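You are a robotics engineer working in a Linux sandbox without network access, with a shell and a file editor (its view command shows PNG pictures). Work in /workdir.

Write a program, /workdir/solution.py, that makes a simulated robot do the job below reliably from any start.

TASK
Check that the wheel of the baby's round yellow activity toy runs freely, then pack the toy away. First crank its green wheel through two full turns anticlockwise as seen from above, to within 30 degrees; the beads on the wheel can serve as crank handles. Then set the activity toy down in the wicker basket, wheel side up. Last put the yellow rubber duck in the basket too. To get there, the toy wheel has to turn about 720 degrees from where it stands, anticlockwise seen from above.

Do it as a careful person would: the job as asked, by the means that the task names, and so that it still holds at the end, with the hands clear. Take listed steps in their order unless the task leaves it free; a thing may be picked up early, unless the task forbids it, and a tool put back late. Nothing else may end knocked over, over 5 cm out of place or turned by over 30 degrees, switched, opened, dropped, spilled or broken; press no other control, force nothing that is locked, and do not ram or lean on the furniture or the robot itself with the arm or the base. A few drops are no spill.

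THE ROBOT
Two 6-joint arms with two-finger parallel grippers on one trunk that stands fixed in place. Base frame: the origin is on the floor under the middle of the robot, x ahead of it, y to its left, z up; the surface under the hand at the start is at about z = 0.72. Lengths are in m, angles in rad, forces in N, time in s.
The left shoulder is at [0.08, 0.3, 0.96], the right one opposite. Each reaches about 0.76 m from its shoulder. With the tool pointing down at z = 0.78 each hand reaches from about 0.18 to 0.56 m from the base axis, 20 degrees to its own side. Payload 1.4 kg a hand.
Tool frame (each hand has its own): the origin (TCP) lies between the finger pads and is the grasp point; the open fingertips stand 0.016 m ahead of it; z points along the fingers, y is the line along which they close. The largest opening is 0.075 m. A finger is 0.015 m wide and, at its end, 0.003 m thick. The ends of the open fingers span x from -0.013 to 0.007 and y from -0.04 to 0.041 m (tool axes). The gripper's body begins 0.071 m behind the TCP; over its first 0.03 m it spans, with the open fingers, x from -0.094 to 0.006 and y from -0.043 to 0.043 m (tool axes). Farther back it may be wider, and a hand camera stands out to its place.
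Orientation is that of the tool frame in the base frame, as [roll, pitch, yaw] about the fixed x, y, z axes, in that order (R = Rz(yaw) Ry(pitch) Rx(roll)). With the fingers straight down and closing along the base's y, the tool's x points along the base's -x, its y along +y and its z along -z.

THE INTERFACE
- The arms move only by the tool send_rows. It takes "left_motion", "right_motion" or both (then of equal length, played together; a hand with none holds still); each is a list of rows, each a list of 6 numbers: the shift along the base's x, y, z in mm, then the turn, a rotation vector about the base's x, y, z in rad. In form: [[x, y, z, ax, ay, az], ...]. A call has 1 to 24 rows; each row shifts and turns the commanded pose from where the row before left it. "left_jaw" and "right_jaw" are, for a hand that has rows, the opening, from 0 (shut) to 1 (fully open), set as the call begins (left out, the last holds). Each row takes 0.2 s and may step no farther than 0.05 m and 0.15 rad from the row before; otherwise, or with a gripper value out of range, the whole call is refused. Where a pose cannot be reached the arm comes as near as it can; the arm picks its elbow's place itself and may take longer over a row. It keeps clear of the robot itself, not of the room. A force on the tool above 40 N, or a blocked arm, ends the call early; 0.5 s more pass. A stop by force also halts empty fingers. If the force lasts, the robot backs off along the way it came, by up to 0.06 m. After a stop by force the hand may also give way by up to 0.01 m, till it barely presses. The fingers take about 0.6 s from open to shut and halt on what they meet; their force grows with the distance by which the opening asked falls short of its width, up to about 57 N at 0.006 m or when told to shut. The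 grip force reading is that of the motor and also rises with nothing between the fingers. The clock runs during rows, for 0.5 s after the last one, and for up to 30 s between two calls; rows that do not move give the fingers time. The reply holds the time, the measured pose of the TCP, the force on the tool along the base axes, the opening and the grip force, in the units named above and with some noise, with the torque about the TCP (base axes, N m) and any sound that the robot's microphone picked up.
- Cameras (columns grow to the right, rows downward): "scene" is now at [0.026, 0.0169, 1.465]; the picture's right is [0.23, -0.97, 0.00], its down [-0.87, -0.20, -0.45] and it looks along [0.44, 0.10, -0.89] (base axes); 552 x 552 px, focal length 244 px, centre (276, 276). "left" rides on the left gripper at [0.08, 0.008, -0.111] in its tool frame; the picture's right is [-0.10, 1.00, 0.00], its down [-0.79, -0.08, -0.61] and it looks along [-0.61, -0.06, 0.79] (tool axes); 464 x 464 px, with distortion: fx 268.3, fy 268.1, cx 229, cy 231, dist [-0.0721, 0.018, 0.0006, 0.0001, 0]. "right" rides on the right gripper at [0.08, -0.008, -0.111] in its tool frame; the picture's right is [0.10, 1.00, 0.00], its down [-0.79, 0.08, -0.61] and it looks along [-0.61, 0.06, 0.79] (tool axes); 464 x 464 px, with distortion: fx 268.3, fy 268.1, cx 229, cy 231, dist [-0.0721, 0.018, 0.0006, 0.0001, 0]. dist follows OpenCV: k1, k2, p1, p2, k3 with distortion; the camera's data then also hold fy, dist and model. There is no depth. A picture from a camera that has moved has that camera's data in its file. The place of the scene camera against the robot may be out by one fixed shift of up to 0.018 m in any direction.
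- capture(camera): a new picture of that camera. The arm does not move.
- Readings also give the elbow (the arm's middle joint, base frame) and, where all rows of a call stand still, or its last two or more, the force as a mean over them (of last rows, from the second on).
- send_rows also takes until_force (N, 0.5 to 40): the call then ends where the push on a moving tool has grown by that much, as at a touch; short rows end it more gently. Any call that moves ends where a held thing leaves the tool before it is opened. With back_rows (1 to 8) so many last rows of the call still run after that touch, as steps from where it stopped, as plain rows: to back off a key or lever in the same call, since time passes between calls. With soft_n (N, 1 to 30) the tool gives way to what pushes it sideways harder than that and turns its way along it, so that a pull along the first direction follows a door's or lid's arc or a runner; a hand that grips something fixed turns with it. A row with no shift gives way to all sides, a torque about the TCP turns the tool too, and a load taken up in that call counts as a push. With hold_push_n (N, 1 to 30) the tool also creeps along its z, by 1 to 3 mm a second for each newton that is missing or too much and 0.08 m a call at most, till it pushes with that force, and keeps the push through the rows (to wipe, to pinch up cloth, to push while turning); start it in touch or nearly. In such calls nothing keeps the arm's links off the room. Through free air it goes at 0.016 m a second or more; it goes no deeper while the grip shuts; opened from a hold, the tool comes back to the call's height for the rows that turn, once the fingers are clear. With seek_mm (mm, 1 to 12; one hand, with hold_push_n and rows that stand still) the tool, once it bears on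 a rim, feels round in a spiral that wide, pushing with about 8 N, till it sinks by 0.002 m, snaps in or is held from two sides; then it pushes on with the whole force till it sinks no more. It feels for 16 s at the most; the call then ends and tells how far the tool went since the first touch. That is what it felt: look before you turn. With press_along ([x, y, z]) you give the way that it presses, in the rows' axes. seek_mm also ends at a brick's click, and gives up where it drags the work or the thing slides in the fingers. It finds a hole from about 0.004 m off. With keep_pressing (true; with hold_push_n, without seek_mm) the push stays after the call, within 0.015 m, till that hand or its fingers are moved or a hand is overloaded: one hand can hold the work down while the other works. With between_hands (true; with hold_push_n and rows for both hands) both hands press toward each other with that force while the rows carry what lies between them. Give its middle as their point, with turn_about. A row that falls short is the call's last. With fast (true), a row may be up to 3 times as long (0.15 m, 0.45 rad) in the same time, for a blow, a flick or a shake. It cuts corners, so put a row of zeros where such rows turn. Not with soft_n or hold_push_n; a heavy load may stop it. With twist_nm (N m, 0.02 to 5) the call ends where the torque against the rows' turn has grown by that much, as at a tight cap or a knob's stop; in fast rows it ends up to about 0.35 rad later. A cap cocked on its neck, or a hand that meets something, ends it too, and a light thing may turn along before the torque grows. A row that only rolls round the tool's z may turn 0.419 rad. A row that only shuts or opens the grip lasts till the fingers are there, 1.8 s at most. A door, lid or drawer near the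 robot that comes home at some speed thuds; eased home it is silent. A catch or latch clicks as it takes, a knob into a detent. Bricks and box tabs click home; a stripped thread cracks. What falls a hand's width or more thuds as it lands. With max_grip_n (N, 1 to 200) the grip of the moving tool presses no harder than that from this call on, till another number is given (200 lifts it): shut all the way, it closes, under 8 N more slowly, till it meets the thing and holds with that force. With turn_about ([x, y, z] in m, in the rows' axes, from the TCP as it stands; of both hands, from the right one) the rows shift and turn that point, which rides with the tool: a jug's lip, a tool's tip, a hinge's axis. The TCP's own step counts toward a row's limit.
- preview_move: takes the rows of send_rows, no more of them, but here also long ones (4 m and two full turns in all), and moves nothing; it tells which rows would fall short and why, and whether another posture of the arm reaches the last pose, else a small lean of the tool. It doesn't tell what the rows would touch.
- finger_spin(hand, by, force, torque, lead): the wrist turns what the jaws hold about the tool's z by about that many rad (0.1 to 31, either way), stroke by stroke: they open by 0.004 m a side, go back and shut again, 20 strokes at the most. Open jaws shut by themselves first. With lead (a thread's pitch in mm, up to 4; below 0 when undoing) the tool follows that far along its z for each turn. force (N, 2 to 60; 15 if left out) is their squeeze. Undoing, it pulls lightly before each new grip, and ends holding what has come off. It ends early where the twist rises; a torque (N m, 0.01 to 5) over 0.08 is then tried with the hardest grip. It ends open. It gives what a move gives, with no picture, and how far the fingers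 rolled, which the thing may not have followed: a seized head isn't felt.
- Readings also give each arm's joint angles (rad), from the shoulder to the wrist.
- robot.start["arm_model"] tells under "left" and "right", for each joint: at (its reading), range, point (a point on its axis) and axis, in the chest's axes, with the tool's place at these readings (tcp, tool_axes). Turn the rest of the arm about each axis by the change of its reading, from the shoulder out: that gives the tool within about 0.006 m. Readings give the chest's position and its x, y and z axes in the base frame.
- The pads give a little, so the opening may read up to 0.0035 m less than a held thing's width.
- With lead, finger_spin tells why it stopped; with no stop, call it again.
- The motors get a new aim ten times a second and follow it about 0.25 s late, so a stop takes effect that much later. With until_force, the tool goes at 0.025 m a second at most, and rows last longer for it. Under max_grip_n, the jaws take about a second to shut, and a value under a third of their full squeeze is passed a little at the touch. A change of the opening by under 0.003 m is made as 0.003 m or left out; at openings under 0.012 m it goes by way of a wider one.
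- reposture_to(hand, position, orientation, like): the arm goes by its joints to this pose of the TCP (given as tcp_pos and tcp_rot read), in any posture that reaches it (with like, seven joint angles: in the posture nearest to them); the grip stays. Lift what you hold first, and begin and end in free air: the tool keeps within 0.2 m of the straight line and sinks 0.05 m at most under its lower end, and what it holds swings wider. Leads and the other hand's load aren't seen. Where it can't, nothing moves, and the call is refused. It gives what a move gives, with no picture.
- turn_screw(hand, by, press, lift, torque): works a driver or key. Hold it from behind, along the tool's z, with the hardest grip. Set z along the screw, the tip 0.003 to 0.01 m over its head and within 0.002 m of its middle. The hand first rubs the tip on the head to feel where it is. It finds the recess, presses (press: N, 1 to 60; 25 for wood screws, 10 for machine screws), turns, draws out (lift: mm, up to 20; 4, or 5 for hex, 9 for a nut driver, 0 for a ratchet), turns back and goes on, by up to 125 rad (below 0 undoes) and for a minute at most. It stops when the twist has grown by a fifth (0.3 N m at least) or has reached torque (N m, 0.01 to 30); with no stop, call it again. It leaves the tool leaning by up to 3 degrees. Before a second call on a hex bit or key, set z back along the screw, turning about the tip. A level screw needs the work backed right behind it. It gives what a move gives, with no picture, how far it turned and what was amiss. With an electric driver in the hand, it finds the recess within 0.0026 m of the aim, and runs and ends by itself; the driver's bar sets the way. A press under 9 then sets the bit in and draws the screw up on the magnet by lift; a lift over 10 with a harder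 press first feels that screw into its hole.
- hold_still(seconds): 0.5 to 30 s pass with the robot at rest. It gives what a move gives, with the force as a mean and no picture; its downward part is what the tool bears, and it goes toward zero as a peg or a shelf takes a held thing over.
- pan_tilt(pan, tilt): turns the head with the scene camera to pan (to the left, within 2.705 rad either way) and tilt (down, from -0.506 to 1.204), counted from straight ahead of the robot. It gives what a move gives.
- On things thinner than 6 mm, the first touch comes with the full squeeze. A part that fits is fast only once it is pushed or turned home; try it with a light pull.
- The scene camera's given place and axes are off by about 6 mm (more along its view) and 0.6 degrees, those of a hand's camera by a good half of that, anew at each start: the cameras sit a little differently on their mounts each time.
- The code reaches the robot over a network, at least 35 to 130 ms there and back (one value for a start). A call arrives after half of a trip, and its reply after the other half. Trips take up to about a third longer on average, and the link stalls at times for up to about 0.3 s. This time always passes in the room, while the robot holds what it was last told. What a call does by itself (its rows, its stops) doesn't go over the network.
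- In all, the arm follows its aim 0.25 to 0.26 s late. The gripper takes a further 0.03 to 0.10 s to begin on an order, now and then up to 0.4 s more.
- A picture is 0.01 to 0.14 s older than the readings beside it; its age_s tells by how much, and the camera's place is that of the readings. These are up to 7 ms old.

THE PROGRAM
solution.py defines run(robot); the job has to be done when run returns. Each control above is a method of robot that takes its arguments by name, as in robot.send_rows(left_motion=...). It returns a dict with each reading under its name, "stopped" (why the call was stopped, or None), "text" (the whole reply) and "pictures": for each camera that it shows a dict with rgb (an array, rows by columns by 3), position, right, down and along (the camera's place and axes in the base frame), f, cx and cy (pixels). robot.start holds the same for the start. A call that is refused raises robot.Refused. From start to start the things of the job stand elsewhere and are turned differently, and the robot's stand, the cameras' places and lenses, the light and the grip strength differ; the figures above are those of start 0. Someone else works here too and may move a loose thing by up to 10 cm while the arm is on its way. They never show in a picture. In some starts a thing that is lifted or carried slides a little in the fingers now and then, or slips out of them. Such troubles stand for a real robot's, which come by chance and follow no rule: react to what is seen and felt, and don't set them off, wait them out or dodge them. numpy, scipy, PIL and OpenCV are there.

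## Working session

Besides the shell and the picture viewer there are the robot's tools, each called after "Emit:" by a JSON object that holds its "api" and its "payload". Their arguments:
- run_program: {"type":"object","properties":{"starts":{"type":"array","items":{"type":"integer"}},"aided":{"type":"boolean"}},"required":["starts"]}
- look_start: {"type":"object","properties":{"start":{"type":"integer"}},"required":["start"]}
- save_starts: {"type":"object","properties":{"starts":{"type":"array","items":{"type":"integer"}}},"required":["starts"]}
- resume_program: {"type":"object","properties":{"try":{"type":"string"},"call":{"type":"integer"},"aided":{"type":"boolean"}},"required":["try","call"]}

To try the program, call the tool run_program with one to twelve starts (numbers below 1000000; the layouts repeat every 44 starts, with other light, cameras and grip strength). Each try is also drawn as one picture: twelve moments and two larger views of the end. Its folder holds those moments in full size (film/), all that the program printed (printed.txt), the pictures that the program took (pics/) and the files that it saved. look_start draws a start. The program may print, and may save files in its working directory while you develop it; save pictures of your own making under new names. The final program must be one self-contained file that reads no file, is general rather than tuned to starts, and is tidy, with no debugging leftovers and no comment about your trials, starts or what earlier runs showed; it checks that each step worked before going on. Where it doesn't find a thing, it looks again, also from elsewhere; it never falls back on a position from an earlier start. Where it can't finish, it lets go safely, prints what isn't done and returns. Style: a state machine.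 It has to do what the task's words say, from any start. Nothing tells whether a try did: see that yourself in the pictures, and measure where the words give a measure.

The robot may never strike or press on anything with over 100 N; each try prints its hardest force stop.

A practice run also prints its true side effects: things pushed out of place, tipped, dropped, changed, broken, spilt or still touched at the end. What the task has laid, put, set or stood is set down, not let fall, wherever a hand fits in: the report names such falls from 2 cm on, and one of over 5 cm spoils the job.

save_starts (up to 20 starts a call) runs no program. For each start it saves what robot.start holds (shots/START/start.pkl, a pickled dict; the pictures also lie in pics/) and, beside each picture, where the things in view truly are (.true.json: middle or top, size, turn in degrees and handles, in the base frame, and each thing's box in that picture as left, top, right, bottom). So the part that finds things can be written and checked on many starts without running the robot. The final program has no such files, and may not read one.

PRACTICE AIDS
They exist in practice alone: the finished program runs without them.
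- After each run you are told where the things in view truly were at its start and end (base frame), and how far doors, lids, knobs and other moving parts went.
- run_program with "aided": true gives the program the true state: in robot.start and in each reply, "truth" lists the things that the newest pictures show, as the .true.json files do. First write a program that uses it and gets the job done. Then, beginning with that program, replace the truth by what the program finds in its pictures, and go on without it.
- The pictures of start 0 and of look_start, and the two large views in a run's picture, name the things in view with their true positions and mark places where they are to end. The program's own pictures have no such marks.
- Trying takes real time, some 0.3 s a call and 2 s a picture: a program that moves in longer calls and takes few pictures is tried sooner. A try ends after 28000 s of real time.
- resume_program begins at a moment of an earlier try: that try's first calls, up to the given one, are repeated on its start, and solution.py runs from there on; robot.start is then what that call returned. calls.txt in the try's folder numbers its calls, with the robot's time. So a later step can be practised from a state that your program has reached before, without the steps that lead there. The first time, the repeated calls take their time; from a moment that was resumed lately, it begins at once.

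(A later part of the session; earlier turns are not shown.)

```bash
cd /workdir; cat src/70_plan.py
```

```text
# ---------------------------------------------------------------- planning

@dataclass
class Plan:
    """A grip on a thing, and its purpose: a stroke of the wheel, or a move to the basket or to a spot on the table."""
    cost: float
    arm: Arm
    thing: Thing
    yaw: float
    tilt: float
    stroke: float = 0.0
    stopovers: tuple = None

    def grip(self):
        return self.thing.grip(self.yaw, self.tilt).shifted(CRANK_RISE * UP * bool(self.stroke))


def shortfall(value, least, ample, scale):
    """A cost that grows as a value sinks below ample, and is infinite below the least."""
    return np.where(value < least, np.inf, (np.maximum(ample - value, 0) / scale) ** 2)


def pose_costs(room, arm, thing, positions, axes):
    """What it costs to have the hand at these poses round the thing, and just behind them; infinite if it cannot be."""
    positions, axes = np.broadcast_arrays(positions[..., None], axes)
    ends = [positions[..., 0] - back * axes[..., 2] for back in (0, HOVER)]
    slack = np.minimum(*(arm.slack(end, axes) for end in ends))
    costs = shortfall(slack, 0.05, 0.3, 0.15) + (np.arccos(np.clip(-axes[..., 2, 2], -1, 1)) / 0.35) ** 2
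    near = np.isfinite(costs)
    clearance = np.minimum(*(room.clearance(end[near], axes[near], hand_balls(thing.opening), thing) for end in ends))
    costs[near] += shortfall(clearance, 0.004, 0.025, 0.01)
    return costs


def entry_costs(room, arm, thing, positions, axes):
    """What it costs to close in for these grips: the camera must see the thing, and what has failed is shunned."""
    cameras = positions + axes @ (HAND_CAMERA - HOVER * UP)
    shares = np.linspace(0.1, 0.9, 9)
    sight_lines = cameras[..., None, :] + shares[:, None] * (thing.pinch() - cameras)[..., None, :]
    costs = shortfall((room.basket_distance(sight_lines) - 0.03 * shares).min(-1), -1, 0, 0.007)
    for failed_arm, failed in thing.failed_grips:
        if failed_arm is arm and np.linalg.norm(failed.p - thing.pinch()) < 0.04:
            costs += 4 * np.exp(-((axes - failed.R) ** 2).sum((-1, -2)) / 0.4)
    return costs + thing.awkwardness(axes) + 0.5 * (np.linalg.norm(arm.tool.p - thing.pinch()) > 0.15)


def pick_costs(room, arm, thing):
    """By tilt and yaw: the cost of gripping the thing where it is."""
    grips = thing.grips(*np.meshgrid(GRIP_YAWS, GRIP_TILTS))
    change = np.arccos(np.clip(((grips[1] * arm.tool.R).sum((-1, -2)) - 1) / 2, -1, 1))
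    away = np.linalg.norm(arm.tool.p - thing.pinch()) > 0.15
    costs = pose_costs(room, arm, thing, *grips) + entry_costs(room, arm, thing, *grips)
    return costs + (0.5 if away else 0.4 * change)


def spot_costs(room, arm, thing, spots):
    """By spot, tilt and yaw: the cost of holding the thing at each of these pinch points."""
    offsets, axes = thing.level_grips(*np.meshgrid(GRIP_YAWS, GRIP_TILTS))
    return pose_costs(room, arm, thing, spots[:, None, None] + offsets, axes)


def fit_costs(room, thing, spots):
    """By spot and by the turn of the hand on the way: the cost of the thing's lying there."""
    axes = yawed(thing.follows_hand * GRIP_YAWS) @ thing.level_axes()
    clearance = room.clearance(spots[:, None] - axes @ thing.pinch_point, axes, thing.balls, thing, table=False)
    return shortfall(clearance, 0.0, 0.03, 0.012) + thing.turn_cost * GRIP_YAWS ** 2


def plan_move(room, arm, thing, spots, extra):
    """The cheapest grip with which this arm can take the thing to one of the spots, each with its extra cost."""
    pick = pick_costs(room, arm, thing)
    if np.isinf(pick).all() or not len(spots):
        return Plan(np.inf, arm, thing, 0.0, 0.0)
    hold, fit = spot_costs(room, arm, thing, spots), fit_costs(room, thing, spots) + np.reshape(extra, (-1, 1))
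    half = len(GRIP_YAWS) // 2
    total = pick + np.min([(np.roll(hold, half - k, 2) + fit[:, k, None, None]).min(0) for k in range(2 * half)], 0)
    tilt, yaw = np.unravel_index(total.argmin(), total.shape)
    return Plan(total.min(), arm, thing, GRIP_YAWS[yaw], GRIP_TILTS[tilt])


def plan_stopover(room, arms, thing):
    """A move to a spot on the table from which an arm can easily take the thing on to the basket."""
    spots, extra = room.table_spots(thing)
    slots = room.basket_spots(thing)
    fit = fit_costs(room, thing, slots).min(1)
    onward = np.full(len(spots), np.inf)
    for arm in arms:
        into_basket = (spot_costs(room, arm, thing, slots).min(2) + fit[:, None]).min(0)
        if np.isfinite(into_basket).any():
            onward = np.minimum(onward, (spot_costs(room, arm, thing, spots).min(2) + into_basket).min(1))
    useful = np.isfinite(onward) & (np.linalg.norm((spots - thing.pinch())[:, :2], axis=1) > 0.03)
    stopovers = spots[useful], (extra + onward)[useful]
    plan = min((plan_move(room, arm, thing, *stopovers) for arm in arms), key=lambda plan: plan.cost)
    plan.cost, plan.stopovers = plan.cost + 3 + 5 * thing.stopovers_made, stopovers
    return plan


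def plan_packing(room, arms, thing):
    """The next move of a thing toward the basket: straight in, or by way of a stopover if that is easier."""
    plans = [plan_move(room, arm, thing, room.basket_spots(thing), 0.0) for arm in arms]
    return min(plans + [plan_stopover(room, arms, thing)], key=lambda plan: plan.cost)


def plan_stroke(room, arms, angle):
    """The grip for the next stroke of the wheel, with so much still to turn; None if no arm is well placed."""
    best, spacing, way = None, GRIP_YAWS[1] - GRIP_YAWS[0], 1 if angle > 0 else -1
    for arm in arms:
        grips = room.toy.grips(*np.meshgrid(GRIP_YAWS, GRIP_TILTS[:4]))
        worst = hold = pose_costs(room, arm, room.toy, *grips)
        start = entry_costs(room, arm, room.toy, *grips)
        for steps in range(1, int(np.ceil(min(abs(angle), 3.14) / spacing)) + 1):
            worst = np.maximum(worst, np.roll(hold, -way * steps, 1))
            stroke = min(steps * spacing, abs(angle))
            costs = worst + start + 3 * min(abs(angle), np.pi) / stroke
            if stroke >= min(abs(angle), 1.5) and costs.min() < (best.cost if best else np.inf):
                tilt, yaw = np.unravel_index(costs.argmin(), costs.shape)
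                best = Plan(costs.min(), arm, room.toy, GRIP_YAWS[yaw], GRIP_TILTS[tilt], way * stroke)
    return best


def plan_place(room, arm, spots, extra):
    """The tool pose at which the arm's load rests on the best of the spots; None if it can reach none."""
    thing = arm.load
    fit = fit_costs(room, thing, spots) + np.reshape(extra, (-1, 1))
    fit += 3 * np.linalg.norm((spots - thing.pinch())[:, :2], axis=1, keepdims=True)
    grip = arm.in_hand.inverse()
    for thing_axes in (thing.level_axes(), thing.pose.R):
        turned = yawed(GRIP_YAWS) @ thing_axes
        positions, axes = spots[:, None] + turned @ (grip.p - thing.pinch_point), turned @ grip.R
        total = fit + pose_costs(room, arm, thing, positions, axes)
        if np.isfinite(total).any():
            spot, yaw = np.unravel_index(total.argmin(), total.shape)
            return Pose(positions[spot, yaw], axes[yaw])
    return None


def stance_clearance(room, arm, stances):
    """The clearance of the hand and its load in these stances."""
    balls = hand_balls(arm.gap)
    if arm.load:
        balls = np.r_[balls, np.c_[arm.in_hand.apply(arm.load.balls[:, :3]), arm.load.balls[:, 3]]]
    return room.clearance(*arm.unfold(stances), balls, arm.load)


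def raised(room, arm, stance, height, may_draw_in=True):
    """The stance lifted to a height; where the arm is too short for that, the hand leans outward or draws in."""
    stance = np.r_[stance[:2], max(height, stance[2]), stance[3:]]
    leans, draws = np.meshgrid(np.arange(0, 0.9, 0.05), np.arange(0, 0.21 if may_draw_in else 0.01, 0.02))
    options = stance - np.multiply.outer(leans, np.eye(6)[4]) - np.multiply.outer(draws, np.eye(6)[1])
    costs = leans / 0.15 + draws / 0.05 + 200 * np.maximum(0.1 - arm.slack(*arm.unfold(options)), 0)
    costs += 300 * np.maximum(0.02 - stance_clearance(room, arm, options), 0)
    return options[np.unravel_index(costs.argmin(), costs.shape)]


def route_fault(room, arm, stances):
    """How much clearance or slack a way lacks, beyond what its ends lack already."""
    positions, axes = arm.unfold(stances)
    clearance, slack = stance_clearance(room, arm, stances), arm.slack(positions, axes)
    needed = np.full(len(stances), 0.025)
    for end in (0, -1):
        beside = np.linalg.norm((positions - positions[end])[:, :2], axis=1)
        needed = np.minimum(needed, clearance[end] - 0.003 + 0.4 * beside)
    return max((needed - clearance).max(), (min(slack[0], slack[-1], 0.04) - 0.02 - slack.min()) / 10, 0)


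def plan_route(room, arm, goal):
    """Stances along the lowest safe way to a pose: straight, or up, across and down; a folded arm first moves out."""
    here, last = arm.stance(arm.tool), arm.stance(goal)
    makeshifts = []
    for first in (here, here + [0, 0.04, 0.015, 0, 0, 0]):
        middle = (first + last) / 2
        vias = [[], [raised(room, arm, middle, 0)]]
        heights = np.arange(max(first[2], last[2]), 1.05, 0.025)
        for via in chain(vias, ([raised(room, arm, stance, z) for stance in (first, middle, last)] for z in heights)):
            corners = [here, first, *via, last]
            fault = route_fault(room, arm, np.r_[[here], arm.along(corners, 0.015, 0.1)])
            route = arm.along(corners, *((0.02, 0.07) if arm.load else (0.035, 0.12)))
            if fault > 0:
                makeshifts.append((fault, route))
            elif arm.can_follow(route):
                return route
    for fault, route in sorted(makeshifts, key=lambda makeshift: makeshift[0]):
        if fault < 0.015 and arm.can_follow(route):
            return route
    raise Setback(f"the {arm.name} arm has no clear way")
```

```bash
cd /workdir; cat src/80_job.py
```

```text
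# ---------------------------------------------------------------- the job

class Job:
    """The state machine. Each state is a method that returns the next state, or None when there is nothing left."""

    def __init__(self, robot):
        self.robot, self.room = robot, Room()
        self.toy, self.duck = self.room.toy, self.room.duck
        self.arms = [Arm(robot, "left"), Arm(robot, "right")]
        self.scene_shift = None
        self.dial, self.turned = 0.0, None
        self.plan, self.tried = None, None
        self.setbacks = 0

    def run(self):
        state = self.survey
        for _ in range(MAX_STEPS):
            try:
                state = state()
            except (Setback, self.robot.Refused) as trouble:
                print("Setback:", trouble)
                self.setbacks += 1
                if state in (self.approach, self.grip, self.crank):
                    self.plan.thing.failed_grips.append((self.plan.arm, self.tried))
                state = self.recover if self.setbacks <= MAX_SETBACKS else self.give_up
            if state is None:
                return
        self.give_up()

    # ------------------------------------------------------------ states

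    def survey(self):
        """With both arms out of the way, see from the head where everything is."""
        for arm in self.arms:
            self.park(arm)
        view = self.scene()
        if not self.note_basket(see_basket(view)):
            return self.find_basket
        if self.scene_shift is None:
            return self.calibrate
        self.note_from_afar(view)
        self.room.map_clutter(view)
        return self.decide

    def find_basket(self):
        pan, tilt = self.robot.start["head pan, tilt"]
        for more_pan, more_tilt in ((0, -0.25), (0.6, 0), (-0.6, 0), (1.2, 0), (-1.2, 0)):
            self.robot.pan_tilt(pan=pan + more_pan, tilt=tilt + more_tilt)
            if self.note_basket(see_basket(self.scene())):
                return self.survey
        raise Setback("the basket is nowhere to be seen")

    def calibrate(self):
        """Look at the basket with a hand and with the head, to learn how far each is off."""
        arm = self.nearest_arm(self.room.basket.p)
        self.travel(arm, self.lookout(arm, self.room.basket.p, 0.1))
        by_head = see_basket(self.scene())
        by_hand = by_head and see_basket_near(arm.look(), by_head.pose)
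        self.scene_shift = np.zeros(3)
        if by_hand:
            self.room.move_basket(arm.level_by(by_hand.pose))
            self.scene_shift = self.room.basket.p - by_head.pose.p
        return self.survey

    def decide(self):
        """Choose the next thing to do, in the order of the task."""
        room, toy, duck = self.room, self.toy, self.duck
        room.note_footprints()
        if toy.pose is None or (room.packed(toy) and not toy.seen_near):
            return self.search
        if abs(self.left_to_turn()) > np.radians(16 if room.packed(toy) else 9):
            self.plan = plan_stroke(room, self.arms, self.left_to_turn()) or plan_stopover(room, self.arms, toy)
        elif not self.toy_packed():
            self.plan = plan_packing(room, self.arms, toy)
        elif duck.pose is None:
            return self.search
        elif not room.packed(duck):
            self.plan = plan_packing(room, self.arms, duck if room.has_room_for(duck) else toy)
        else:
            return self.verify
        if np.isfinite(self.plan.cost):
            return self.approach
        if not self.plan.thing.seen_near:
            return self.search
        raise Setback(f"no arm can get at the {self.plan.thing.name}")

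    def search(self):
        """Look for a thing with the hand cameras: where it seemed to be, in the basket, then all over the table."""
        thing = self.duck if self.toy.seen_near else self.toy
        places = ([thing.pose.p] if thing.pose else thing.missed_at[-1:]) + [self.room.basket.p]
        stops = [(self.nearest_arm(place), place) for place in places]
        for arm in sorted(self.arms, key=lambda arm: arm is not stops[-1][0]):
            bearings = np.sign(arm.base[1]) * np.array([-1.1, -0.6, 0.0, 0.6, 1.2])
            stops += [(arm, arm.base + yawed(bearing) @ [0.37, 0, 0]) for bearing in bearings]
        for arm, place in stops:
            self.travel(arm, self.lookout(arm, place, 0.1))
            if self.sight(arm, thing, arm.look()):
                return self.decide
        thing.lose()
        self.setbacks += MAX_SETBACKS // 4
        raise Setback(f"the {thing.name} is nowhere to be seen")

    def approach(self):
        """Stop short of the grip and make sure that the thing is still where it was."""
        arm, thing = self.plan.arm, self.plan.thing
        self.tried = self.plan.grip()
        self.travel(arm, self.tried.backed(HOVER))
        arm.take_aim()
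        arm.set_jaws(thing.opening)
        skew = arm.skew
        if self.track(arm, thing) > 0.01 or np.linalg.norm(arm.skew - skew) > 0.03:
            return self.decide
        return self.grip

    def grip(self):
        """Bring the fingers round the thing under the eye of the hand camera, and close them."""
        arm, thing, plan = self.plan.arm, self.plan.thing, self.plan
        for back in (0.025, 0.006, 0, 0, 0, 0):
            arm.settle(plan.grip().backed(back), thing.precision + 0.06 * back)
            if self.track(arm, thing) > 0.008:
                self.withdraw(arm)
                return self.decide
            if thing.lies_between(arm.tool, plan.grip()):
                break
        else:
            if arm.tool.apart(plan.grip())[0] > 0.0035 + thing.precision:
                raise Setback(f"the fingers did not get round the {thing.name}")
        if thing is self.toy and self.turned is None:
            self.turned = 0.0
        arm.set_jaws(0.0, thing.squeeze)
        if not arm.holds(thing):
            raise Setback(f"the fingers missed the {thing.name}")
        return self.crank if plan.stroke else self.lift

    def crank(self):
        """Turn the wheel through one stroke, let go, and read how far it went."""
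        arm, stroke = self.plan.arm, self.plan.stroke
        start, axle, centre = arm.tool.shifted(-CRANK_PRESS * UP), self.toy.pose.R[:, 2], self.toy.pinch()
        before = self.turned
        angles = np.linspace(0, stroke, int(abs(stroke) / 0.1) + 2)
        self.dial, self.turned = self.dial + 0.7 * stroke, self.turned + 0.7 * stroke
        arm.send([arm.skewed(start.turned(angle * axle, centre), -1) for angle in angles])
        self.let_go(arm, self.toy)
        self.track(arm, self.toy)
        if abs(self.turned - before - stroke) > np.pi / 2:
            raise Setback("the wheel did not follow the hand")
        return self.survey if abs(self.left_to_turn()) < np.radians(9) else self.decide

    def lift(self):
        """Raise the thing off its support and see that it has come along."""
        arm, thing = self.plan.arm, self.plan.thing
        arm.load, arm.in_hand = thing, arm.tool.inverse() * thing.pose
        arm.nudge(0.045 * UP, step=0.008)
        self.sight_load(arm)
        return self.carry_to_table if self.plan.stopovers else self.carry_to_basket

    def carry_to_table(self):
        arm = self.plan.arm
        goal = self.place_for(arm, *self.plan.stopovers)
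        self.travel(arm, goal.shifted(0.035 * UP))
        self.sight_load(arm)
        arm.load.stopovers_made += 1
        self.lower(arm, self.place_for(arm, *self.plan.stopovers))
        return self.release

    def carry_to_basket(self):
        """Hold the thing over its place in the basket, check both once more, and lower it."""
        arm, room = self.plan.arm, self.room
        for _ in range(5):
            goal = self.place_for(arm, room.basket_spots(arm.load), 0.0)
            above = raised(room, arm, arm.stance(goal), goal.p[2] + BASKET_HEIGHT + 0.025, may_draw_in=False)
            self.travel(arm, Pose(*arm.unfold(above)))
            self.sight_load(arm)
            if not self.note_basket(see_basket(self.scene())):
                raise Setback("the basket is not in view")
            revised = self.place_for(arm, room.basket_spots(arm.load), 0.0)
            if np.linalg.norm((revised.p - goal.p)[:2]) < 0.02 and goal.apart(revised)[1] < 0.2:
                self.lower(arm, revised)
                return self.release
        raise Setback("the basket's place is unclear")

    def release(self):
        arm, thing = self.plan.arm, self.plan.arm.load
        self.let_go(arm, thing)
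        thing.seen_near = self.sight(arm, thing, arm.look())
        return self.survey

    def verify(self):
        """Look into the basket: the toy lies level with its wheel at the goal, and the duck is there too."""
        arm, unseen = self.nearest_arm(self.room.basket.p), [self.toy, self.duck]
        for target, short in ((self.room.basket.p, 0.08), (self.toy.pose.p, 0.03), (self.duck.pose.p, 0.03)):
            if unseen:
                self.travel(arm, self.lookout(arm, target, short))
                view = arm.look()
                unseen = [thing for thing in unseen if not self.sight(arm, thing, view)]
        for thing in unseen:
            thing.lose()
        return self.survey if self.undone() else self.finish

    def finish(self):
        for arm in self.arms:
            self.park(arm)
        print(f"Done: the wheel turned {np.degrees(self.turned):.0f} degrees; the toy and the duck are in the basket.")

    def recover(self):
        """Put down what is still held, get the hands clear and look again."""
        for arm in self.arms:
            if arm.load:
                self.put_back(arm)
            if arm.gap < 0.06:
                arm.relax()
                arm.set_jaws(0.068)
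            if arm.tool.p[2] < TABLE_Z + 0.1:
                self.withdraw(arm)
        return self.survey

    def give_up(self):
        for step in (self.recover, lambda: [self.park(arm) for arm in self.arms]):
            try:
                step()
            except (Setback, self.robot.Refused) as trouble:
                print("Setback:", trouble)
        print("Not done:", "; ".join(self.undone()) or "the last look into the basket")

    # ------------------------------------------------------------ how things stand

    def left_to_turn(self):
        return WHEEL_GOAL - (self.turned or 0.0)

    def toy_packed(self):
        return self.room.packed(self.toy) and self.toy.pose.lean < 0.17

    def undone(self):
        faults = (("turning the wheel twice round", abs(self.left_to_turn()) > np.radians(16)),
                  ("setting the toy down in the basket", not self.toy_packed()),
                  ("putting the duck in the basket", not self.room.packed(self.duck)))
        return [step for step, faulty in faults if faulty]

    # ------------------------------------------------------------ looking

    def scene(self):
        view = View(self.robot.capture(camera="scene")["pictures"]["scene"])
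        if self.scene_shift is not None:
            view.pose = view.pose.shifted(self.scene_shift)
        return view

    def note_basket(self, seen):
        """Take in the head's sighting of the basket, unless it only confirms what is known better."""
        if seen is None or seen.quality < 0.3:
            return False
        known = self.room.basket
        if (known is None or np.linalg.norm((seen.pose.p - known.p)[:2]) > 0.006
                or abs(wrap(2 * (seen.pose.yaw - known.yaw))) > 0.06):
            self.room.move_basket(seen.pose)
        return True

    def note_from_afar(self, view):
        """Take in the head's sightings of the toy and the duck, where they are news."""
        for thing in (self.toy, self.duck):
            if self.room.packed(thing):
                continue
            if thing is self.toy:
                seen = spot_toy(view, TABLE_Z)
            else:
                seen = spot_duck(view, toy_cover(view, self.toy.pose))
            known = thing.missed_at + ([thing.pose.p] if thing.pose else [])
            if seen and all(np.linalg.norm((seen.pose.p - place)[:2]) > 0.025 for place in known):
                thing.pose, thing.seen_near = seen.pose, False

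    def sight(self, arm, thing, view):
        """Update a thing from a hand camera's picture; False if it does not show there."""
        held = thing is arm.load
        floor = thing.pinch()[2] - thing.pinch_height() if held else TABLE_Z + BASKET_FLOOR * self.room.packed(thing)
        if thing is self.toy:
            seen = see_toy(view, floor, thing.pose and (thing.pose, self.dial))
        else:
            seen = see_duck(view, floor, toy_cover(view, self.toy.pose), thing.pose)
        if seen is None:
            return False
        thing.pose, thing.seen_near = seen.pose, True
        if thing is self.toy:
            if self.turned is not None:
                self.turned += wrap(seen.dial - self.dial)
            self.dial = seen.dial
            if not held and seen.quality > 0.55:
                thing.pose = arm.level_by(seen.pose)
        else:
            if seen.pose.lean < 0.2:
                thing.pose = seen.pose.turned(righting(seen.pose.R[:, 2]), thing.pinch())
            thing.top_side = thing.pose.R[2]
        return True

    def track(self, arm, thing):
        """Look at a thing near the hand; returns how far it is from where it was believed to be."""
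        before = arm.tool.local(thing.pinch())
        if not self.sight(arm, thing, arm.look()) and not self.sight(arm, thing, arm.look()):
            thing.missed_at.append(thing.pose.p)
            thing.lose()
            raise Setback(f"the {thing.name} is not in view")
        return np.linalg.norm(arm.tool.local(thing.pinch()) - before)

    def sight_load(self, arm):
        """See how the toy hangs in the fingers now, since it swivels on its wheel; the duck sits as it was gripped."""
        if arm.load is self.toy and self.sight(arm, self.toy, arm.look()):
            arm.in_hand = arm.tool.inverse() * self.toy.pose

    # ------------------------------------------------------------ moving

    def nearest_arm(self, place):
        return min(self.arms, key=lambda arm: np.linalg.norm(arm.base - place))

    def lookout(self, arm, target, short):
        """A high pose whose camera looks down on a target from a little short of it."""
        reach = np.clip(np.hypot(*(target - arm.base)[:2]) - short, 0.22, 0.42)
        return Pose(*arm.unfold(raised(self.room, arm, np.array([arm.bearing(target), reach, 0, 0, 0, 0]), 0.98)))

    def park(self, arm):
        rest = Pose(*arm.unfold([1.2 * np.sign(arm.base[1]), 0.27, 0.99, 0, 0, 0]))
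        if arm.tool.apart(rest)[0] > 0.04:
            arm.follow(plan_route(self.room, arm, rest))

    def travel(self, arm, goal):
        for other in self.arms:
            if other is not arm:
                self.park(other)
        arm.follow(plan_route(self.room, arm, goal))

    def place_for(self, arm, spots, extra):
        goal = plan_place(self.room, arm, spots, extra)
        if goal is None:
            raise Setback(f"there is no room for the {arm.load.name} within reach")
        return goal

    def lower(self, arm, goal):
        """Lower the load until its support takes it over, which shows in the hand's ceasing to follow its aim."""
        near, start = goal.shifted(0.018 * UP), arm.stance(arm.tool)
        stances = arm.along([start, arm.stance(near)], 0.012, 0.06)
        for stretch in np.array_split(stances, (len(stances) + 1) // 2):
            arm.follow(stretch)
            if arm.trail > 0.016:
                arm.nudge(0.05 * UP)
                raise Setback(f"the {arm.load.name} caught on something")
        arm.nudge(np.r_[(near.p - arm.tool.p)[:2], -0.003], rotvec(near.R @ arm.tool.R.T))
        free_trail = max(arm.trail, 0.003)
        for _ in range(16):
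            arm.nudge(-0.004 * UP)
            if arm.trail > free_trail + 0.007:
                return
        raise Setback(f"nothing took the weight of the {arm.load.name}")

    def put_back(self, arm):
        """Set the load down on the table, near where it was taken from."""
        spots, extra = self.room.table_spots(arm.load)
        goal = self.place_for(arm, spots, extra + 20 * np.linalg.norm(spots - self.tried.p, axis=1))
        self.travel(arm, goal.shifted(0.035 * UP))
        self.lower(arm, goal)
        self.let_go(arm, arm.load)

    def let_go(self, arm, thing):
        arm.relax()
        arm.load = None
        arm.set_jaws(max(min(thing.opening, arm.gap + 0.02), 0.06))
        self.withdraw(arm)

    def withdraw(self, arm):
        arm.glide(arm.tool.backed(HOVER), 0.015)


def run(robot):
    Job(robot).run()
```

```bash
cd /workdir; cat dev/t_hidden.py dev/load.py dev/ed.py dev/trace.py dev/t_plan.py; ls runs
```

```text
import pickle, sys, glob, re, numpy as np
exec(''.join(open(f).read() for f in sorted(glob.glob('/workdir/src/*.py'))))
np.set_printoptions(precision=3, suppress=True, linewidth=220)
cases = []
for path in sorted(glob.glob('/workdir/runs/01[1-4]_*/log.pkl')):
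    start, log, views = pickle.load(open(path, 'rb'))
    held = False; known = None; last = None
    for n, (name, k, r) in enumerate(log, 1):
        if name == 'send_rows':
            held = any(0.03 < r[x + '_finger_gap'] < 0.06 and r[x + '_finger_force'] > 10 for x in ('left', 'right'))
        if name == 'capture' and k['camera'] == 'scene':
            if not held: last = r['pictures']['scene']
            elif last is not None: cases.append((path[14:-8], n, last, r['pictures']['scene']))
out = []
for run, n, free, pic in cases:
    k = see_basket(View(free)); g = see_basket(View(pic))
    if k: out.append((run, n, k.pose.p, k.pose.R, pic, g.quality if g else 0))
pickle.dump(out, open('/workdir/dev/hidden.pkl', 'wb'))
print(len(out), np.sort([o[-1] for o in out]))
import sys,pickle,time,json,glob,os; sys.path.insert(0,'/workdir/dev')
for f in sorted(glob.glob('/workdir/src/*.py')): exec(compile(open(f).read(),f,'exec'))
from montage import montage
np.set_printoptions(precision=4,suppress=True,linewidth=170)
def rpose(r,h): return Pose(r[h+'_tcp_pos'],Rotation.from_euler('xyz',r[h+'_tcp_rot']).as_matrix())
def truth(i):
    return {t['name']:t for c in ['scene','left','right'] for t in json.load(open(f'/workdir/shots/{i}/pics/000_{c}.true.json'))['things'] if 'top' not in t}
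def dots(view,pts,z=2,col=(255,0,255),im=None):
    if im is None: im=cv2.resize(np.clip(view.rgb[...,::-1],0,255).astype(np.uint8),None,fx=z,fy=z,interpolation=cv2.INTER_CUBIC)
    for p in pts:
        if abs(p).max()<5000: cv2.circle(im,tuple(int(v) for v in (p+.5)*z),1 if z<3 else 2,col,-1)
    return im
def runlog(d):
    return pickle.load(open(f'/workdir/runs/{d}/log.pkl','rb'))
def views(d,L=None):
    start,log,V=L or runlog(d); out=[]
    for n,name,p,R,before,held,toy in V:
        k=n-1
        while not (log[k][0]=='capture' and log[k][1]['camera']!='scene'): k-=1
        v=View(log[k][2]['pictures'][log[k][1]['camera']]); v.pose=Pose(p,R)
        out.append(dict(n=n,name=name,v=v,before=before and Pose(*before),held=held,toy=toy and Pose(*toy),truth={t['name']:t for t in log[k][2].get('truth',[]) if 'top' not in t}))
    return out
def sub(path, old, new):
    s=open(path).read(); assert s.count(old)==1,(path,old,s.count(old)); open(path,'w').write(s.replace(old,new))
def between(path, a, b, new):
    s=open(path).read(); i=s.index(a); j=s.index(b,i) if b else len(s); open(path,'w').write(s[:i]+new+s[j:])
H,G,V,TO,D,B,T,A,P,J=['/workdir/src/'+n for n in '00_head.py 10_geometry.py 20_view.py 30_toy.py 35_duck.py 40_basket.py 50_things.py 60_arm.py 70_plan.py 80_job.py'.split()]


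# ---- development trace
import pickle, time, traceback, builtins
OUT = open('trace.txt', 'w')
def print(*a, **k):
    builtins.print(*a, file=OUT, flush=True)
    if a and str(a[0]).startswith(('Setback', 'Done', 'Not done', 'calls', 'Traceback')): builtins.print(f'#{SPY.n}', *[str(x)[:1500] for x in a])
np.set_printoptions(precision=3, suppress=True, linewidth=200, legacy='1.25')
class Spy:
    def __init__(s, robot):
        s.r = robot; s.start = robot.start; s.Refused = robot.Refused; s.n = 0; s.t = 0; s.truth = {}; s.log = []; s.note(robot.start)
    def note(s, r):
        for t in r.get('truth', []) or []:
            if 'top' not in t: s.truth[t['name']] = t
        s.t = r.get('time_s', s.t)
    def __getattr__(s, name):
        def f(**k):
            r = getattr(s.r, name)(**k); s.n += 1; s.note(r)
            s.log.append((name, k, {a: b for a, b in r.items() if a != 'text'}))
            if name == 'preview_move' and 'short' in r['text']: print('   preview', r['text'][:20], r['text'][r['text'].find('('):][:120])
            if r.get('stopped'): print('   STOP', r['stopped'])
            if name == 'send_rows':
                extra = [l for l in r['text'].split('\n') if not any(l.startswith(p) for p in ('time_s', 'left_', 'right_', 'chest', 'head pan', 'left joints', 'right joints', 'truth'))]
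                if extra: print('   TEXT', extra)
            return r
        return f
SPY = None; VIEWS = []
def mm(v): return (np.asarray(v) * 1000).round(1)
def _state(name):
    f = getattr(Job, name)
    def g(self):
        print(f'[{SPY.n:3d} {SPY.t:6.1f}] {name}')
        r = f(self)
        if name == 'decide' and r == self.approach:
            p = self.plan; print(f'      plan {p.arm.name} {p.thing.name} cost {p.cost:.1f} yaw {np.degrees(wrap(p.yaw - p.arm.bearing(p.thing.pinch()))):.0f} tilt {np.degrees(p.tilt):.0f} stroke {np.degrees(p.stroke):.0f} stop {bool(p.stopovers)}')
        if name in ('survey', 'calibrate'):
            print('      basket', self.room.basket and (self.room.basket.p[:2], round(np.degrees(self.room.basket.yaw), 1)), 'toy', self.toy.pose and self.toy.pose.p, 'duck', self.duck.pose and self.duck.pose.p, 'shift', self.scene_shift, [np.degrees(a.skew) for a in self.arms])
        return r
    setattr(Job, name, g)
for _n in 'survey find_basket calibrate decide search approach grip crank lift carry_to_table carry_to_basket release verify finish recover give_up'.split(): _state(_n)
_sight = Job.sight
def sight(self, arm, thing, view):
    before = thing.pose
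    ok = _sight(self, arm, thing, view)
    VIEWS.append((SPY.n, thing.name, view.pose.p, view.pose.R, before and (before.p, before.R), thing is arm.load, self.toy.pose and (self.toy.pose.p, self.toy.pose.R)))
    T = SPY.truth.get('baby activity toy' if thing is self.toy else 'rubber duck', {})
    tr = (T.get('centre'), T.get('yaw'), T.get('tilt'), SPY.truth.get('toy wheel', {}).get('now') if thing is self.toy else '') if T else ''
    if not ok: print(f'      #{SPY.n} {thing.name} NOT SEEN', tr); return ok
    miss = ''
    if self.plan and self.plan.thing is thing and thing is not arm.load: miss = 'miss %s' % mm(arm.tool.p - self.plan.grip().p)
    print(f'      #{SPY.n} {thing.name[-4:]} q {LAST[0]:.2f} at', thing.pose.apply(thing.middle), f'yaw {np.degrees(thing.pose.yaw):.0f} lean {np.degrees(thing.pose.lean):.1f}', 'in tool', mm(arm.tool.local(thing.pinch())), miss,
          f'turned {np.degrees(self.turned or 0):.1f} skew {np.degrees(arm.skew)[:2].round(1)}' if thing is self.toy else '', f'gap {arm.gap}', tr)
    return ok
Job.sight = sight
LAST = [0]
def _q(f):
    def g(*a):
        r = f(*a); LAST[0] = r.quality if r else 0; return r
    return g
see_toy, see_duck = _q(see_toy), _q(see_duck)
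_sbn = see_basket_near
def see_basket_near(view, rough):
    r = _sbn(view, rough); T = SPY.truth.get('wicker basket', {})
    VIEWS.append((SPY.n, 'basket', view.pose.p, view.pose.R, (rough.p, rough.R), False, None))
    print(f'      #{SPY.n} basket by hand', r and (r.pose.p, round(np.degrees(r.pose.yaw), 1), round(np.degrees(r.pose.lean), 1), round(r.quality, 2)), 'was', rough.p, T.get('centre'), T.get('yaw'))
    return r
_nb = Job.note_basket
def nb(self, seen):
    print('      basket by head', seen and (seen.pose.p, round(np.degrees(seen.pose.yaw), 1), round(seen.quality, 2))); return _nb(self, seen)
Job.note_basket = nb
_lower = Job.lower
def lower(self, arm, goal):
    n = SPY.n; _lower(self, arm, goal)
    print('      lowered: miss', mm(arm.tool.p - goal.p), 'trail', mm(arm.read.p - arm.aim.p), 'z', mm([r[arm.name + '_tcp_pos'][2] - goal.p[2] for _, _, r in SPY.log[n:]]), 'Fz', [r[arm.name + '_ft_force'][2] for _, _, r in SPY.log[n:]])
Job.lower = lower
def run(robot):
    global SPY
    SPY = Spy(robot); VIEWS.clear(); t0 = time.process_time()
    try: Job(SPY).run()
    except Exception: print(traceback.format_exc())
    finally:
        print('calls', SPY.n, 'time', SPY.t, 'cpu %.0f' % (time.process_time() - t0))
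        pickle.dump((robot.start, SPY.log, VIEWS), open('log.pkl', 'wb'))
exec(open('/workdir/dev/load.py').read())
class R: pass
def tp(t): return Pose([*t['centre'][:2],.72],yawed(np.radians(t['yaw'])))
def show(p): return 'none' if p is None or np.isinf(p.cost) else '%s c%.1f yaw%.0f tilt%.0f %s'%(p.arm.name[0],p.cost,np.degrees(wrap(p.yaw-p.arm.bearing(p.thing.pinch()))),np.degrees(p.tilt),'stroke %.0f'%np.degrees(p.stroke) if p.stroke else 'STOP' if p.stopovers else 'in')
for i in map(int,sys.argv[1:]) if sys.argv[1:] else range(20):
    r=R(); r.start=pickle.load(open(f'shots/{i}/start.pkl','rb')); T=truth(i)
    if 'rubber duck' not in T: continue
    arms=[Arm(r,h) for h in ('left','right')]; room=Room(); room.move_basket(tp(T['wicker basket'])); room.toy.pose=tp(T['baby activity toy']); room.duck.pose=tp(T['rubber duck'])
    room.map_clutter(View(r.start['pictures']['scene'])); room.note_footprints(); t0=time.time()
    print(i,'crank:',show(plan_stroke(room,arms,12.)),end='')
    for th in (room.toy,room.duck):
        print('\n    ',th.name,end=': ')
        for k in range(3):
            p=plan_packing(room,arms,th); print(show(p),end=' ')
            if np.isinf(p.cost): break
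            a=p.arm; g=th.grip(p.yaw,p.tilt); a.load=th; a.in_hand=g.inverse()*th.pose
            q=plan_place(room,a,*(p.stopovers or (room.basket_spots(th),0.))); th.pose=q*a.in_hand; a.load=None
            print('->',(th.pose.p if p.stopovers else room.basket.local(th.pose.p))[:2].round(3),'clr %.3f slack %.2f'%(room.clearance(q.p,q.R,hand_balls(th.opening),th),a.slack(q.p,q.R)),end=' | ')
            room.note_footprints()
            if not p.stopovers: break
    print(' %.1fs'%(time.time()-t0))
002_start6
003_start6
004_start15
004_start16
004_start17
005_start7
006_start1
006_start12
006_start16
006_start4
006_start7
006_start9
007_start12
008_start12
009_start12
009_start14
009_start18
009_start4
010_start2
010_start3
010_start4
010_start5
010_start6
010_start8
011_start0
011_start10
011_start11
011_start13
011_start15
011_start17
011_start19
012_start44
012_start45
012_start46
012_start47
012_start48
012_start49
012_start50
012_start51
012_start52
012_start53
012_start54
012_start55
013_start47
013_start51
013_start53
013_start56
013_start57
013_start58
013_start59
013_start60
013_start61
013_start62
013_start63
014_start20
014_start21
014_start22
014_start23
014_start24
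014_start25
014_start26
014_start27
014_start28
014_start29
014_start30
014_start31
015_start23
016_start23
017_start27
018_start27
019_start27
```

```bash
cd /workdir; cat src/30_toy.py src/35_duck.py
```

```text
# ---------------------------------------------------------------- seeing the toy

def slab_outline(eye, centre, radius, half_height, squareness, flatness, count):
    """The outline, seen from `eye`, of a rounded slab (a superellipsoid)."""
    ring = circle(count)
    ring /= (abs(ring) ** squareness).sum(1, keepdims=True) ** (1 / squareness)
    side = np.stack([np.cos(np.linspace(-1.5, 1.5, 161)), np.sin(np.linspace(-1.5, 1.5, 161))], 1)
    side /= (abs(side) ** flatness).sum(1, keepdims=True) ** (1 / flatness)
    sight = (eye - centre) / [radius, radius, half_height]
    across = np.sign(ring) * abs(ring) ** (squareness - 1) @ sight[:2]
    facing = np.outer(across, side[:, 0] ** (flatness - 1))
    facing += sight[2] * np.sign(side[:, 1]) * abs(side[:, 1]) ** (flatness - 1)
    rim = side[np.argmax(facing > 1, 1)]
    return centre + np.c_[ring * rim[:, :1] * radius, rim[:, 1] * half_height]


def ball_outline(eye, centre, radius, count):
    sight = unit(eye - centre)
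    first = unit(np.cross([0.0, 1.0, 0.0], sight))
    return centre + radius * circle(count) @ [first, np.cross(sight, first)]


def bead_centres(dial):
    """The red, the blue and the white bead in the toy's frame, for wheel angles of any shape."""
    angles = np.add.outer(dial, np.arange(3) * 2 * np.pi / 3)
    return np.stack([BEAD_CIRCLE * np.cos(angles), BEAD_CIRCLE * np.sin(angles), np.full_like(angles, BEAD_Z)], -1)


def toy_outlines(eye, dial):
    """Outlines of the toy's parts: (name, points, points a little further on, colour mix that falls outward)."""
    loops = [("body", slab_outline(eye, np.array([0, 0.002, 0.0165]), 0.0863, 0.0165, 2.48, 3.8, 90), (0.5, 0.5, -1)),
             ("wheel", slab_outline(eye, WHEEL_CENTRE, 0.0283, 0.0054, 2, 3, 48), (-1, 1, 0))]
    loops += [("key", slab_outline(eye, key, KEY_RADIUS, 0.004, 2, 3, 20), (1, -1, 0)) for key in KEYS]
    loops += [("bead", ball_outline(eye, bead, 0.0057, 12), mix)
              for bead, mix in zip(bead_centres(dial), ((1, -1, 0), (0, -1, 1), (0.5, 0, 0.5)))]
    parts = [(name, loop, loop + 0.01 * (np.roll(loop, -1, 0) - np.roll(loop, 1, 0)), mix) for name, loop, mix in loops]
    for a, b in zip(LABEL, np.roll(LABEL, -1, 0)):
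        row = a + np.outer(np.linspace(0.1, 0.9, 12), b - a)
        parts.append(("label", row, row + 0.01 * (b - a), (0, 0, 1)))
    return parts


def match_toy(view, centre, axes):
    """The best turn of the toy and of its wheel about a wheel centre: (score, pose, dial)."""
    colours, angles = view.colours, np.radians(np.arange(0, 360, 4))
    spot = np.c_[np.r_[[[0, 0]], circle(6)], np.zeros(7)]
    turns = axes @ yawed(angles)

    def share(colour, points):
        placed = centre + np.einsum("aij,pj->api", turns, points - WHEEL_CENTRE)
        return sample(colours[colour], view.project(placed)).mean(1)

    keys = np.concatenate([key + 0.006 * spot for key in KEYS])
    label = LABEL.mean(0) + (LABEL - LABEL.mean(0)) * 0.8
    label = np.r_[label, (label + np.roll(label, 1, 0)) / 2]
    score = share("red", keys) + 0.3 * (share("pale", label) - share("yellow", label))
    best = np.argmax(score + 0.3 * (np.roll(score, 1) + np.roll(score, -1)))
    pose = Pose(centre - turns[best] @ WHEEL_CENTRE, turns[best])
    pixels = view.project(pose.apply(bead_centres(angles)[:, :, None] + 0.003 * spot))
    beads = sum(weight * sample(colours[colour], pixels[:, k]).mean(1)
                for k, (colour, weight) in enumerate((("red", 1), ("blue", 1), ("pale", 0.4))))
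    beads = beads + np.roll(beads, 1) + np.roll(beads, -1)
    return score[best] + beads.max() / 7, pose, angles[beads.argmax()]


def refine_toy(view, pose, dial):
    """Fit the toy's outlines to the picture; a Sighting, or None if they do not agree with it."""
    size = view.focal[0] / np.linalg.norm(pose.p - view.pose.p) / 1000
    brightest = view.rgb.max(-1)
    for reach in (max(3, 7 * size), max(2.5, 4 * size), 3, 2):
        parts = []
        for name, part, ahead, mix in toy_outlines(pose.local(view.pose.p), dial):
            pixels = view.project(pose.apply(part))
            normal = outward(pixels, view.project(pose.apply(ahead)))
            edge, found = find_edges(view, view.rgb @ np.float32(mix), pixels, normal,
                                     reach if name in ("body", "wheel", "key") else min(reach, 3 * size + 1), 22)
            outside = sample(brightest, edge + 2.5 * normal)
            found &= outside > (0.3 if name == "bead" else 0.45) * sample(brightest, edge - 2.5 * normal)
            parts.append(([name] * len(part), part, edge, normal, found))
        names, points, edges, normals, clear = (np.concatenate(column) for column in zip(*parts))
        if clear.sum() < 40:
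            return None
        points, on_wheel = points[clear], (names == "bead")[clear, None]

        def moved(x):
            return pose * Pose(x[:3], turn(x[3:6]))

        def project(x):
            return view.project(moved(x).apply(np.where(on_wheel, points @ yawed(x[6]).T, points)))

        x, miss = fit_edges(project, edges[clear], normals[clear], [0.02] * 3 + [0.1, 0.1, 0.3, 0.3], reach / 4)
        pose, dial = moved(x), dial + x[6]
    fitting = np.zeros(len(names), bool)
    fitting[clear] = abs(miss) < 1.0
    shares = {name: fitting[names == name].mean() for name in ("body", "wheel", "key", "bead", "label")}
    if shares["wheel"] < 0.4 or shares["bead"] < 0.3 or shares["key"] + shares["label"] < 0.5:
        return None
    return Sighting(pose, np.mean(list(shares.values())), wrap(dial))


def see_toy(view, underside, expected=None):
    """The toy in a hand camera's picture, with its underside near that height; `expected` is (pose, wheel angle)."""
    best = refine_toy(view, *expected) if expected else None
    wheels = cv2.morphologyEx(view.colours["green"], cv2.MORPH_CLOSE, np.ones((5, 5), np.uint8))
    for blob in blobs(wheels, 150)[:6]:
        hull = cv2.convexHull(blob)[:, 0]
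        middle = (hull.min(0) + hull.max(0)) / 2
        around = middle + (hull - middle) * 1.25
        if sample(view.colours["yellow"], around).mean() < 0.25:
            continue
        rays = view.rays(hull)
        distance = 2 * WHEEL_RADIUS / np.linalg.norm(rays[:, None] - rays, axis=-1).max()
        centres = [view.on_level(middle, underside + WHEEL_CENTRE[2]), view.pose.p + distance * view.rays(middle)]
        leans = [np.eye(3)] + [turn([*way, 0]) for way in np.r_[0.35 * circle(6), 0.7 * circle(10)]]
        level = [match_toy(view, centre, leans[0]) for centre in centres]
        for guesses in (level, (match_toy(view, centres[1], lean) for lean in leans[1:])):
            ranked = sorted(guesses, key=lambda guess: -guess[0])[:3]
            for _, pose, dial in ranked:
                fit = refine_toy(view, pose, dial)
                if fit and fit.quality > (best.quality if best else 0):
                    best = fit
                if best and best.quality > 0.65:
                    return best
    return best


def spot_toy(view, underside):
    """The toy's rough pose from afar: a green wheel in the middle of a yellow disc."""
    wheels = cv2.morphologyEx(view.colours["green"], cv2.MORPH_CLOSE, np.ones((5, 5), np.uint8))
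    ring, best = np.c_[circle(24), np.zeros(24)], None
    for blob in blobs(wheels, 30):
        centre = view.on_level((blob.min(0) + blob.max(0)) / 2, underside + WHEEL_CENTRE[2])
        wheel, body, beyond = (sample(view.colours[colour], view.project(centre + radius * ring)).mean()
                               for colour, radius in (("green", 0.015), ("yellow", 0.042), ("yellow", 0.13)))
        if wheel > 0.2 and body - beyond > (best.quality if best else 0.3):
            best = Sighting(match_toy(view, centre, np.eye(3))[1], body - beyond)
    return best


# ---------------------------------------------------------------- seeing the duck

def duck_parts_hit(eye, rays):
    """For rays from `eye` in the duck's frame: which of its ellipsoids each one meets."""
    sight, ways = (eye[..., None, :] - DUCK[:, :3]) / DUCK[:, 3:], unit(rays[..., None, :] / DUCK[:, 3:])
    return (sight * sight).sum(-1) - (sight * ways).sum(-1) ** 2 < 1


def duck_outline(eye):
    """The duck's outline seen from `eye`: points, and points a little further on."""
    loops = []
    for centre, radii in zip(DUCK[:, :3], DUCK[:, 3:]):
        sight = (eye - centre) / radii
        nearness = 1 / (sight @ sight)
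        loops.append(centre + radii * (sight * nearness + ball_outline(sight, 0.0, np.sqrt(1 - nearness), 36)))
    loops = np.array(loops)
    free = ~(duck_parts_hit(eye, loops - eye) & ~np.eye(len(DUCK), dtype=bool)[:, None]).any(-1)
    loops[..., 2] = np.maximum(loops[..., 2], 0)
    return loops[free], (loops + 0.01 * (np.roll(loops, -1, 1) - np.roll(loops, 1, 1)))[free]


def duck_depth(axes):
    """How far the duck reaches below its middle when it is turned like this."""
    up = axes[2]
    depth = (np.linalg.norm(DUCK[:, 3:] * up, axis=1) - (DUCK[:, :3] - DUCK_MIDDLE) @ up).max()
    return DUCK_MIDDLE[2] if up[2] > 0.98 else depth


def duck_colours(view):
    return np.max([view.colours[colour] for colour in ("yellow", "glare", "beak")], 0)


def duck_places(view, floor, covered):
    """Where the duck's middle may be, judged by the bearing and the size of the patches that have its colours."""
    places = []
    for blob in blobs(cv2.morphologyEx(duck_colours(view) * (1 - covered), cv2.MORPH_OPEN, np.ones((3, 3))), 60):
        ray, on_floor = view.rays(blob.mean(0)), view.on_level(blob.mean(0), floor + DUCK_MIDDLE[2])
        solid_angle = len(blob) * (ray @ view.pose.R[:, 2]) ** 3 / view.focal.prod()
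        by_size = view.pose.p + ray * np.sqrt(DUCK_AREA / solid_angle)
        if 0.2 < solid_angle * np.sum((on_floor - view.pose.p) ** 2) / DUCK_AREA < 3:
            places.append(on_floor)
        if ray[2] > -0.5 and abs(by_size[2] - on_floor[2]) < 0.025:
            places.append(by_size)
    return [place for place in places if np.hypot(*place[:2]) < 1.0]


def match_duck(view, middle, turns, unknown):
    """Poses of the duck near `middle` that explain the picture's colours, the best first: (score, pose)."""
    eye, cell = view.pose.p, 0.004
    sight = unit(middle - eye)
    first = unit(np.cross(view.pose.R[:, 1], sight))
    plane = np.array([first, np.cross(sight, first)]) * cell

    def grid(half):
        return middle + np.stack(np.meshgrid(*[np.arange(-half, half + 1)] * 2), -1) @ plane

    pixels = view.project(grid(24))
    beak = sample(view.colours["beak"], pixels)
    known = view.holds(pixels) * (1 - sample(unknown, pixels))
    evidence = np.float32((2 * sample(duck_colours(view), pixels) - 1) * known)
    rays, matches = grid(15) - eye, []
    for axes in turns:
        hit = duck_parts_hit((eye - middle) @ axes + DUCK_MIDDLE, rays @ axes)
        body = np.float32(hit.any(-1))
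        score = cv2.matchTemplate(evidence, 2 * body - cv2.dilate(body, np.ones((5, 5))), cv2.TM_CCORR)
        score += 2 * cv2.matchTemplate(np.float32(beak * known), np.float32(hit[..., 1]), cv2.TM_CCORR)
        row, column = np.unravel_index(score.argmax(), score.shape)
        place = middle + np.array([column - 9, row - 9]) @ plane
        matches.append((score.max() / (2 * body.sum()), Pose(place - axes @ DUCK_MIDDLE, axes)))
    return sorted(matches, key=lambda match: -match[0])


def refine_duck(view, guess, hidden, lean):
    """Fit the duck's outline, which need not show where the picture is `hidden`; `lean` is the doubt of its upright."""
    glow = view.balanced @ np.float32([0.4, 0.6, -1]) / (view.balanced @ np.float32([0.4, 0.6, 1]) + 30)
    brightest = view.rgb.max(-1)
    middle = guess.apply(DUCK_MIDDLE)
    size = view.focal[0] / np.linalg.norm(middle - view.pose.p) / 1000
    height_doubt = 0.004 + 0.025 * np.linalg.norm((middle - view.pose.p)[:2])
    x = np.zeros(6)

    def moved(x):
        return guess.turned(x[3:], middle).shifted(x[:3])

    for reach in (max(3, 6 * size), max(2.5, 4 * size), 3, 2):
        pose = moved(x)
        points, ahead = duck_outline(pose.local(view.pose.p))
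        pixels = view.project(pose.apply(points))
        normals = outward(pixels, view.project(pose.apply(ahead)))
        edges, clear = find_edges(view, glow, pixels, normals, reach, 0.1)
        clear &= sample(brightest, edges + 2.5 * normals) > 0.25 * sample(brightest, edges - 2.5 * normals)
        if clear.sum() < 20:
            return None
        x, miss = fit_edges(lambda x: view.project(moved(x).apply(points[clear])), edges[clear], normals[clear],
                            [0.02, 0.02, height_doubt, lean, lean, 0.3], max(reach / 4, 0.8), x)
    fitting = np.zeros(len(points), bool)
    fitting[clear] = abs(miss) < max(0.8, 0.8 * size)
    open_view = (sample(hidden, pixels + 2.5 * normals) < 0.5) | fitting
    return Sighting(moved(x), fitting.sum() / max(open_view.sum(), 0.6 * len(points)))


def toy_cover(view, toy):
    """The part of the picture that the toy fills, if its pose is known."""
    covered = np.zeros(view.rgb.shape[:2], np.float32)
    if toy is not None and view.pose.local(toy.p)[2] > 0.08:
        outline = slab_outline(toy.local(view.pose.p), np.array([0, 0.002, 0.0165]), 0.091, 0.02, 2.48, 3.8, 40)
        cv2.fillPoly(covered, [np.int32(view.project(toy.apply(outline)))], 1.0)
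    return covered


def see_duck(view, floor, covered, expected=None):
    """The duck outside the covered part of a picture: where expected, else standing or else lying at that height.

    Only where it is expected may the robot's dark fingers hide a part of it, since other yellow things lie about.
    """
    unknown = np.maximum(covered, view.colours["dark"])
    near = expected and refine_duck(view, expected, unknown, 0.3 if expected.lean > 0.2 else 0.03)
    if near and near.quality > 0.7:
        return near
    upright = yawed(np.radians(np.arange(0, 360, 15)))
    tipped = turn(np.c_[np.r_[0.8 * circle(6), 1.5 * circle(10), 2.2 * circle(6), [[np.pi, 0]]], np.zeros(23)])
    best, needed = (near, near.quality + 0.05) if near and near.quality > 0.5 else (None, 0.5)
    places = duck_places(view, floor, covered)[:5]
    for turns, lean in ((upright, 0.03), ((upright[::2, None] @ tipped).reshape(-1, 3, 3), 0.3)):
        for place in places:
            hidden = unknown if expected and np.linalg.norm(place - expected.apply(DUCK_MIDDLE)) < 0.04 else covered
            for score, pose in match_duck(view, place, turns, unknown)[:8]:
                fit = refine_duck(view, pose, hidden, lean) if score > 0.3 else None
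                if fit and fit.quality > needed:
                    best, needed = fit, fit.quality
        needed = max(needed + 0.2, 0.7)
        if needed > 0.95:
            break
    return best


def spot_duck(view, covered):
    """The duck's rough pose from afar, where it is known by its standing free on the pale table."""
    patches = np.uint8(duck_colours(view) * (1 - covered) > 0)
    count, labels = cv2.connectedComponents(patches)
    rings = cv2.dilate(np.uint16(labels), np.ones((7, 7))) * (1 - cv2.dilate(patches, np.ones((3, 3))))
    pale = np.bincount(rings.ravel(), np.maximum(view.colours["pale"], covered).ravel(), count)
    hemmed_in = pale < 0.7 * np.bincount(rings.ravel(), minlength=count)
    seen = see_duck(view, TABLE_Z, np.maximum(covered, hemmed_in[labels] * patches))
    if seen:
        middle = seen.pose.apply(DUCK_MIDDLE)
        seen.pose = seen.pose.shifted(view.on_level(view.project(middle), TABLE_Z + duck_depth(seen.pose.R)) - middle)
    return seen
```

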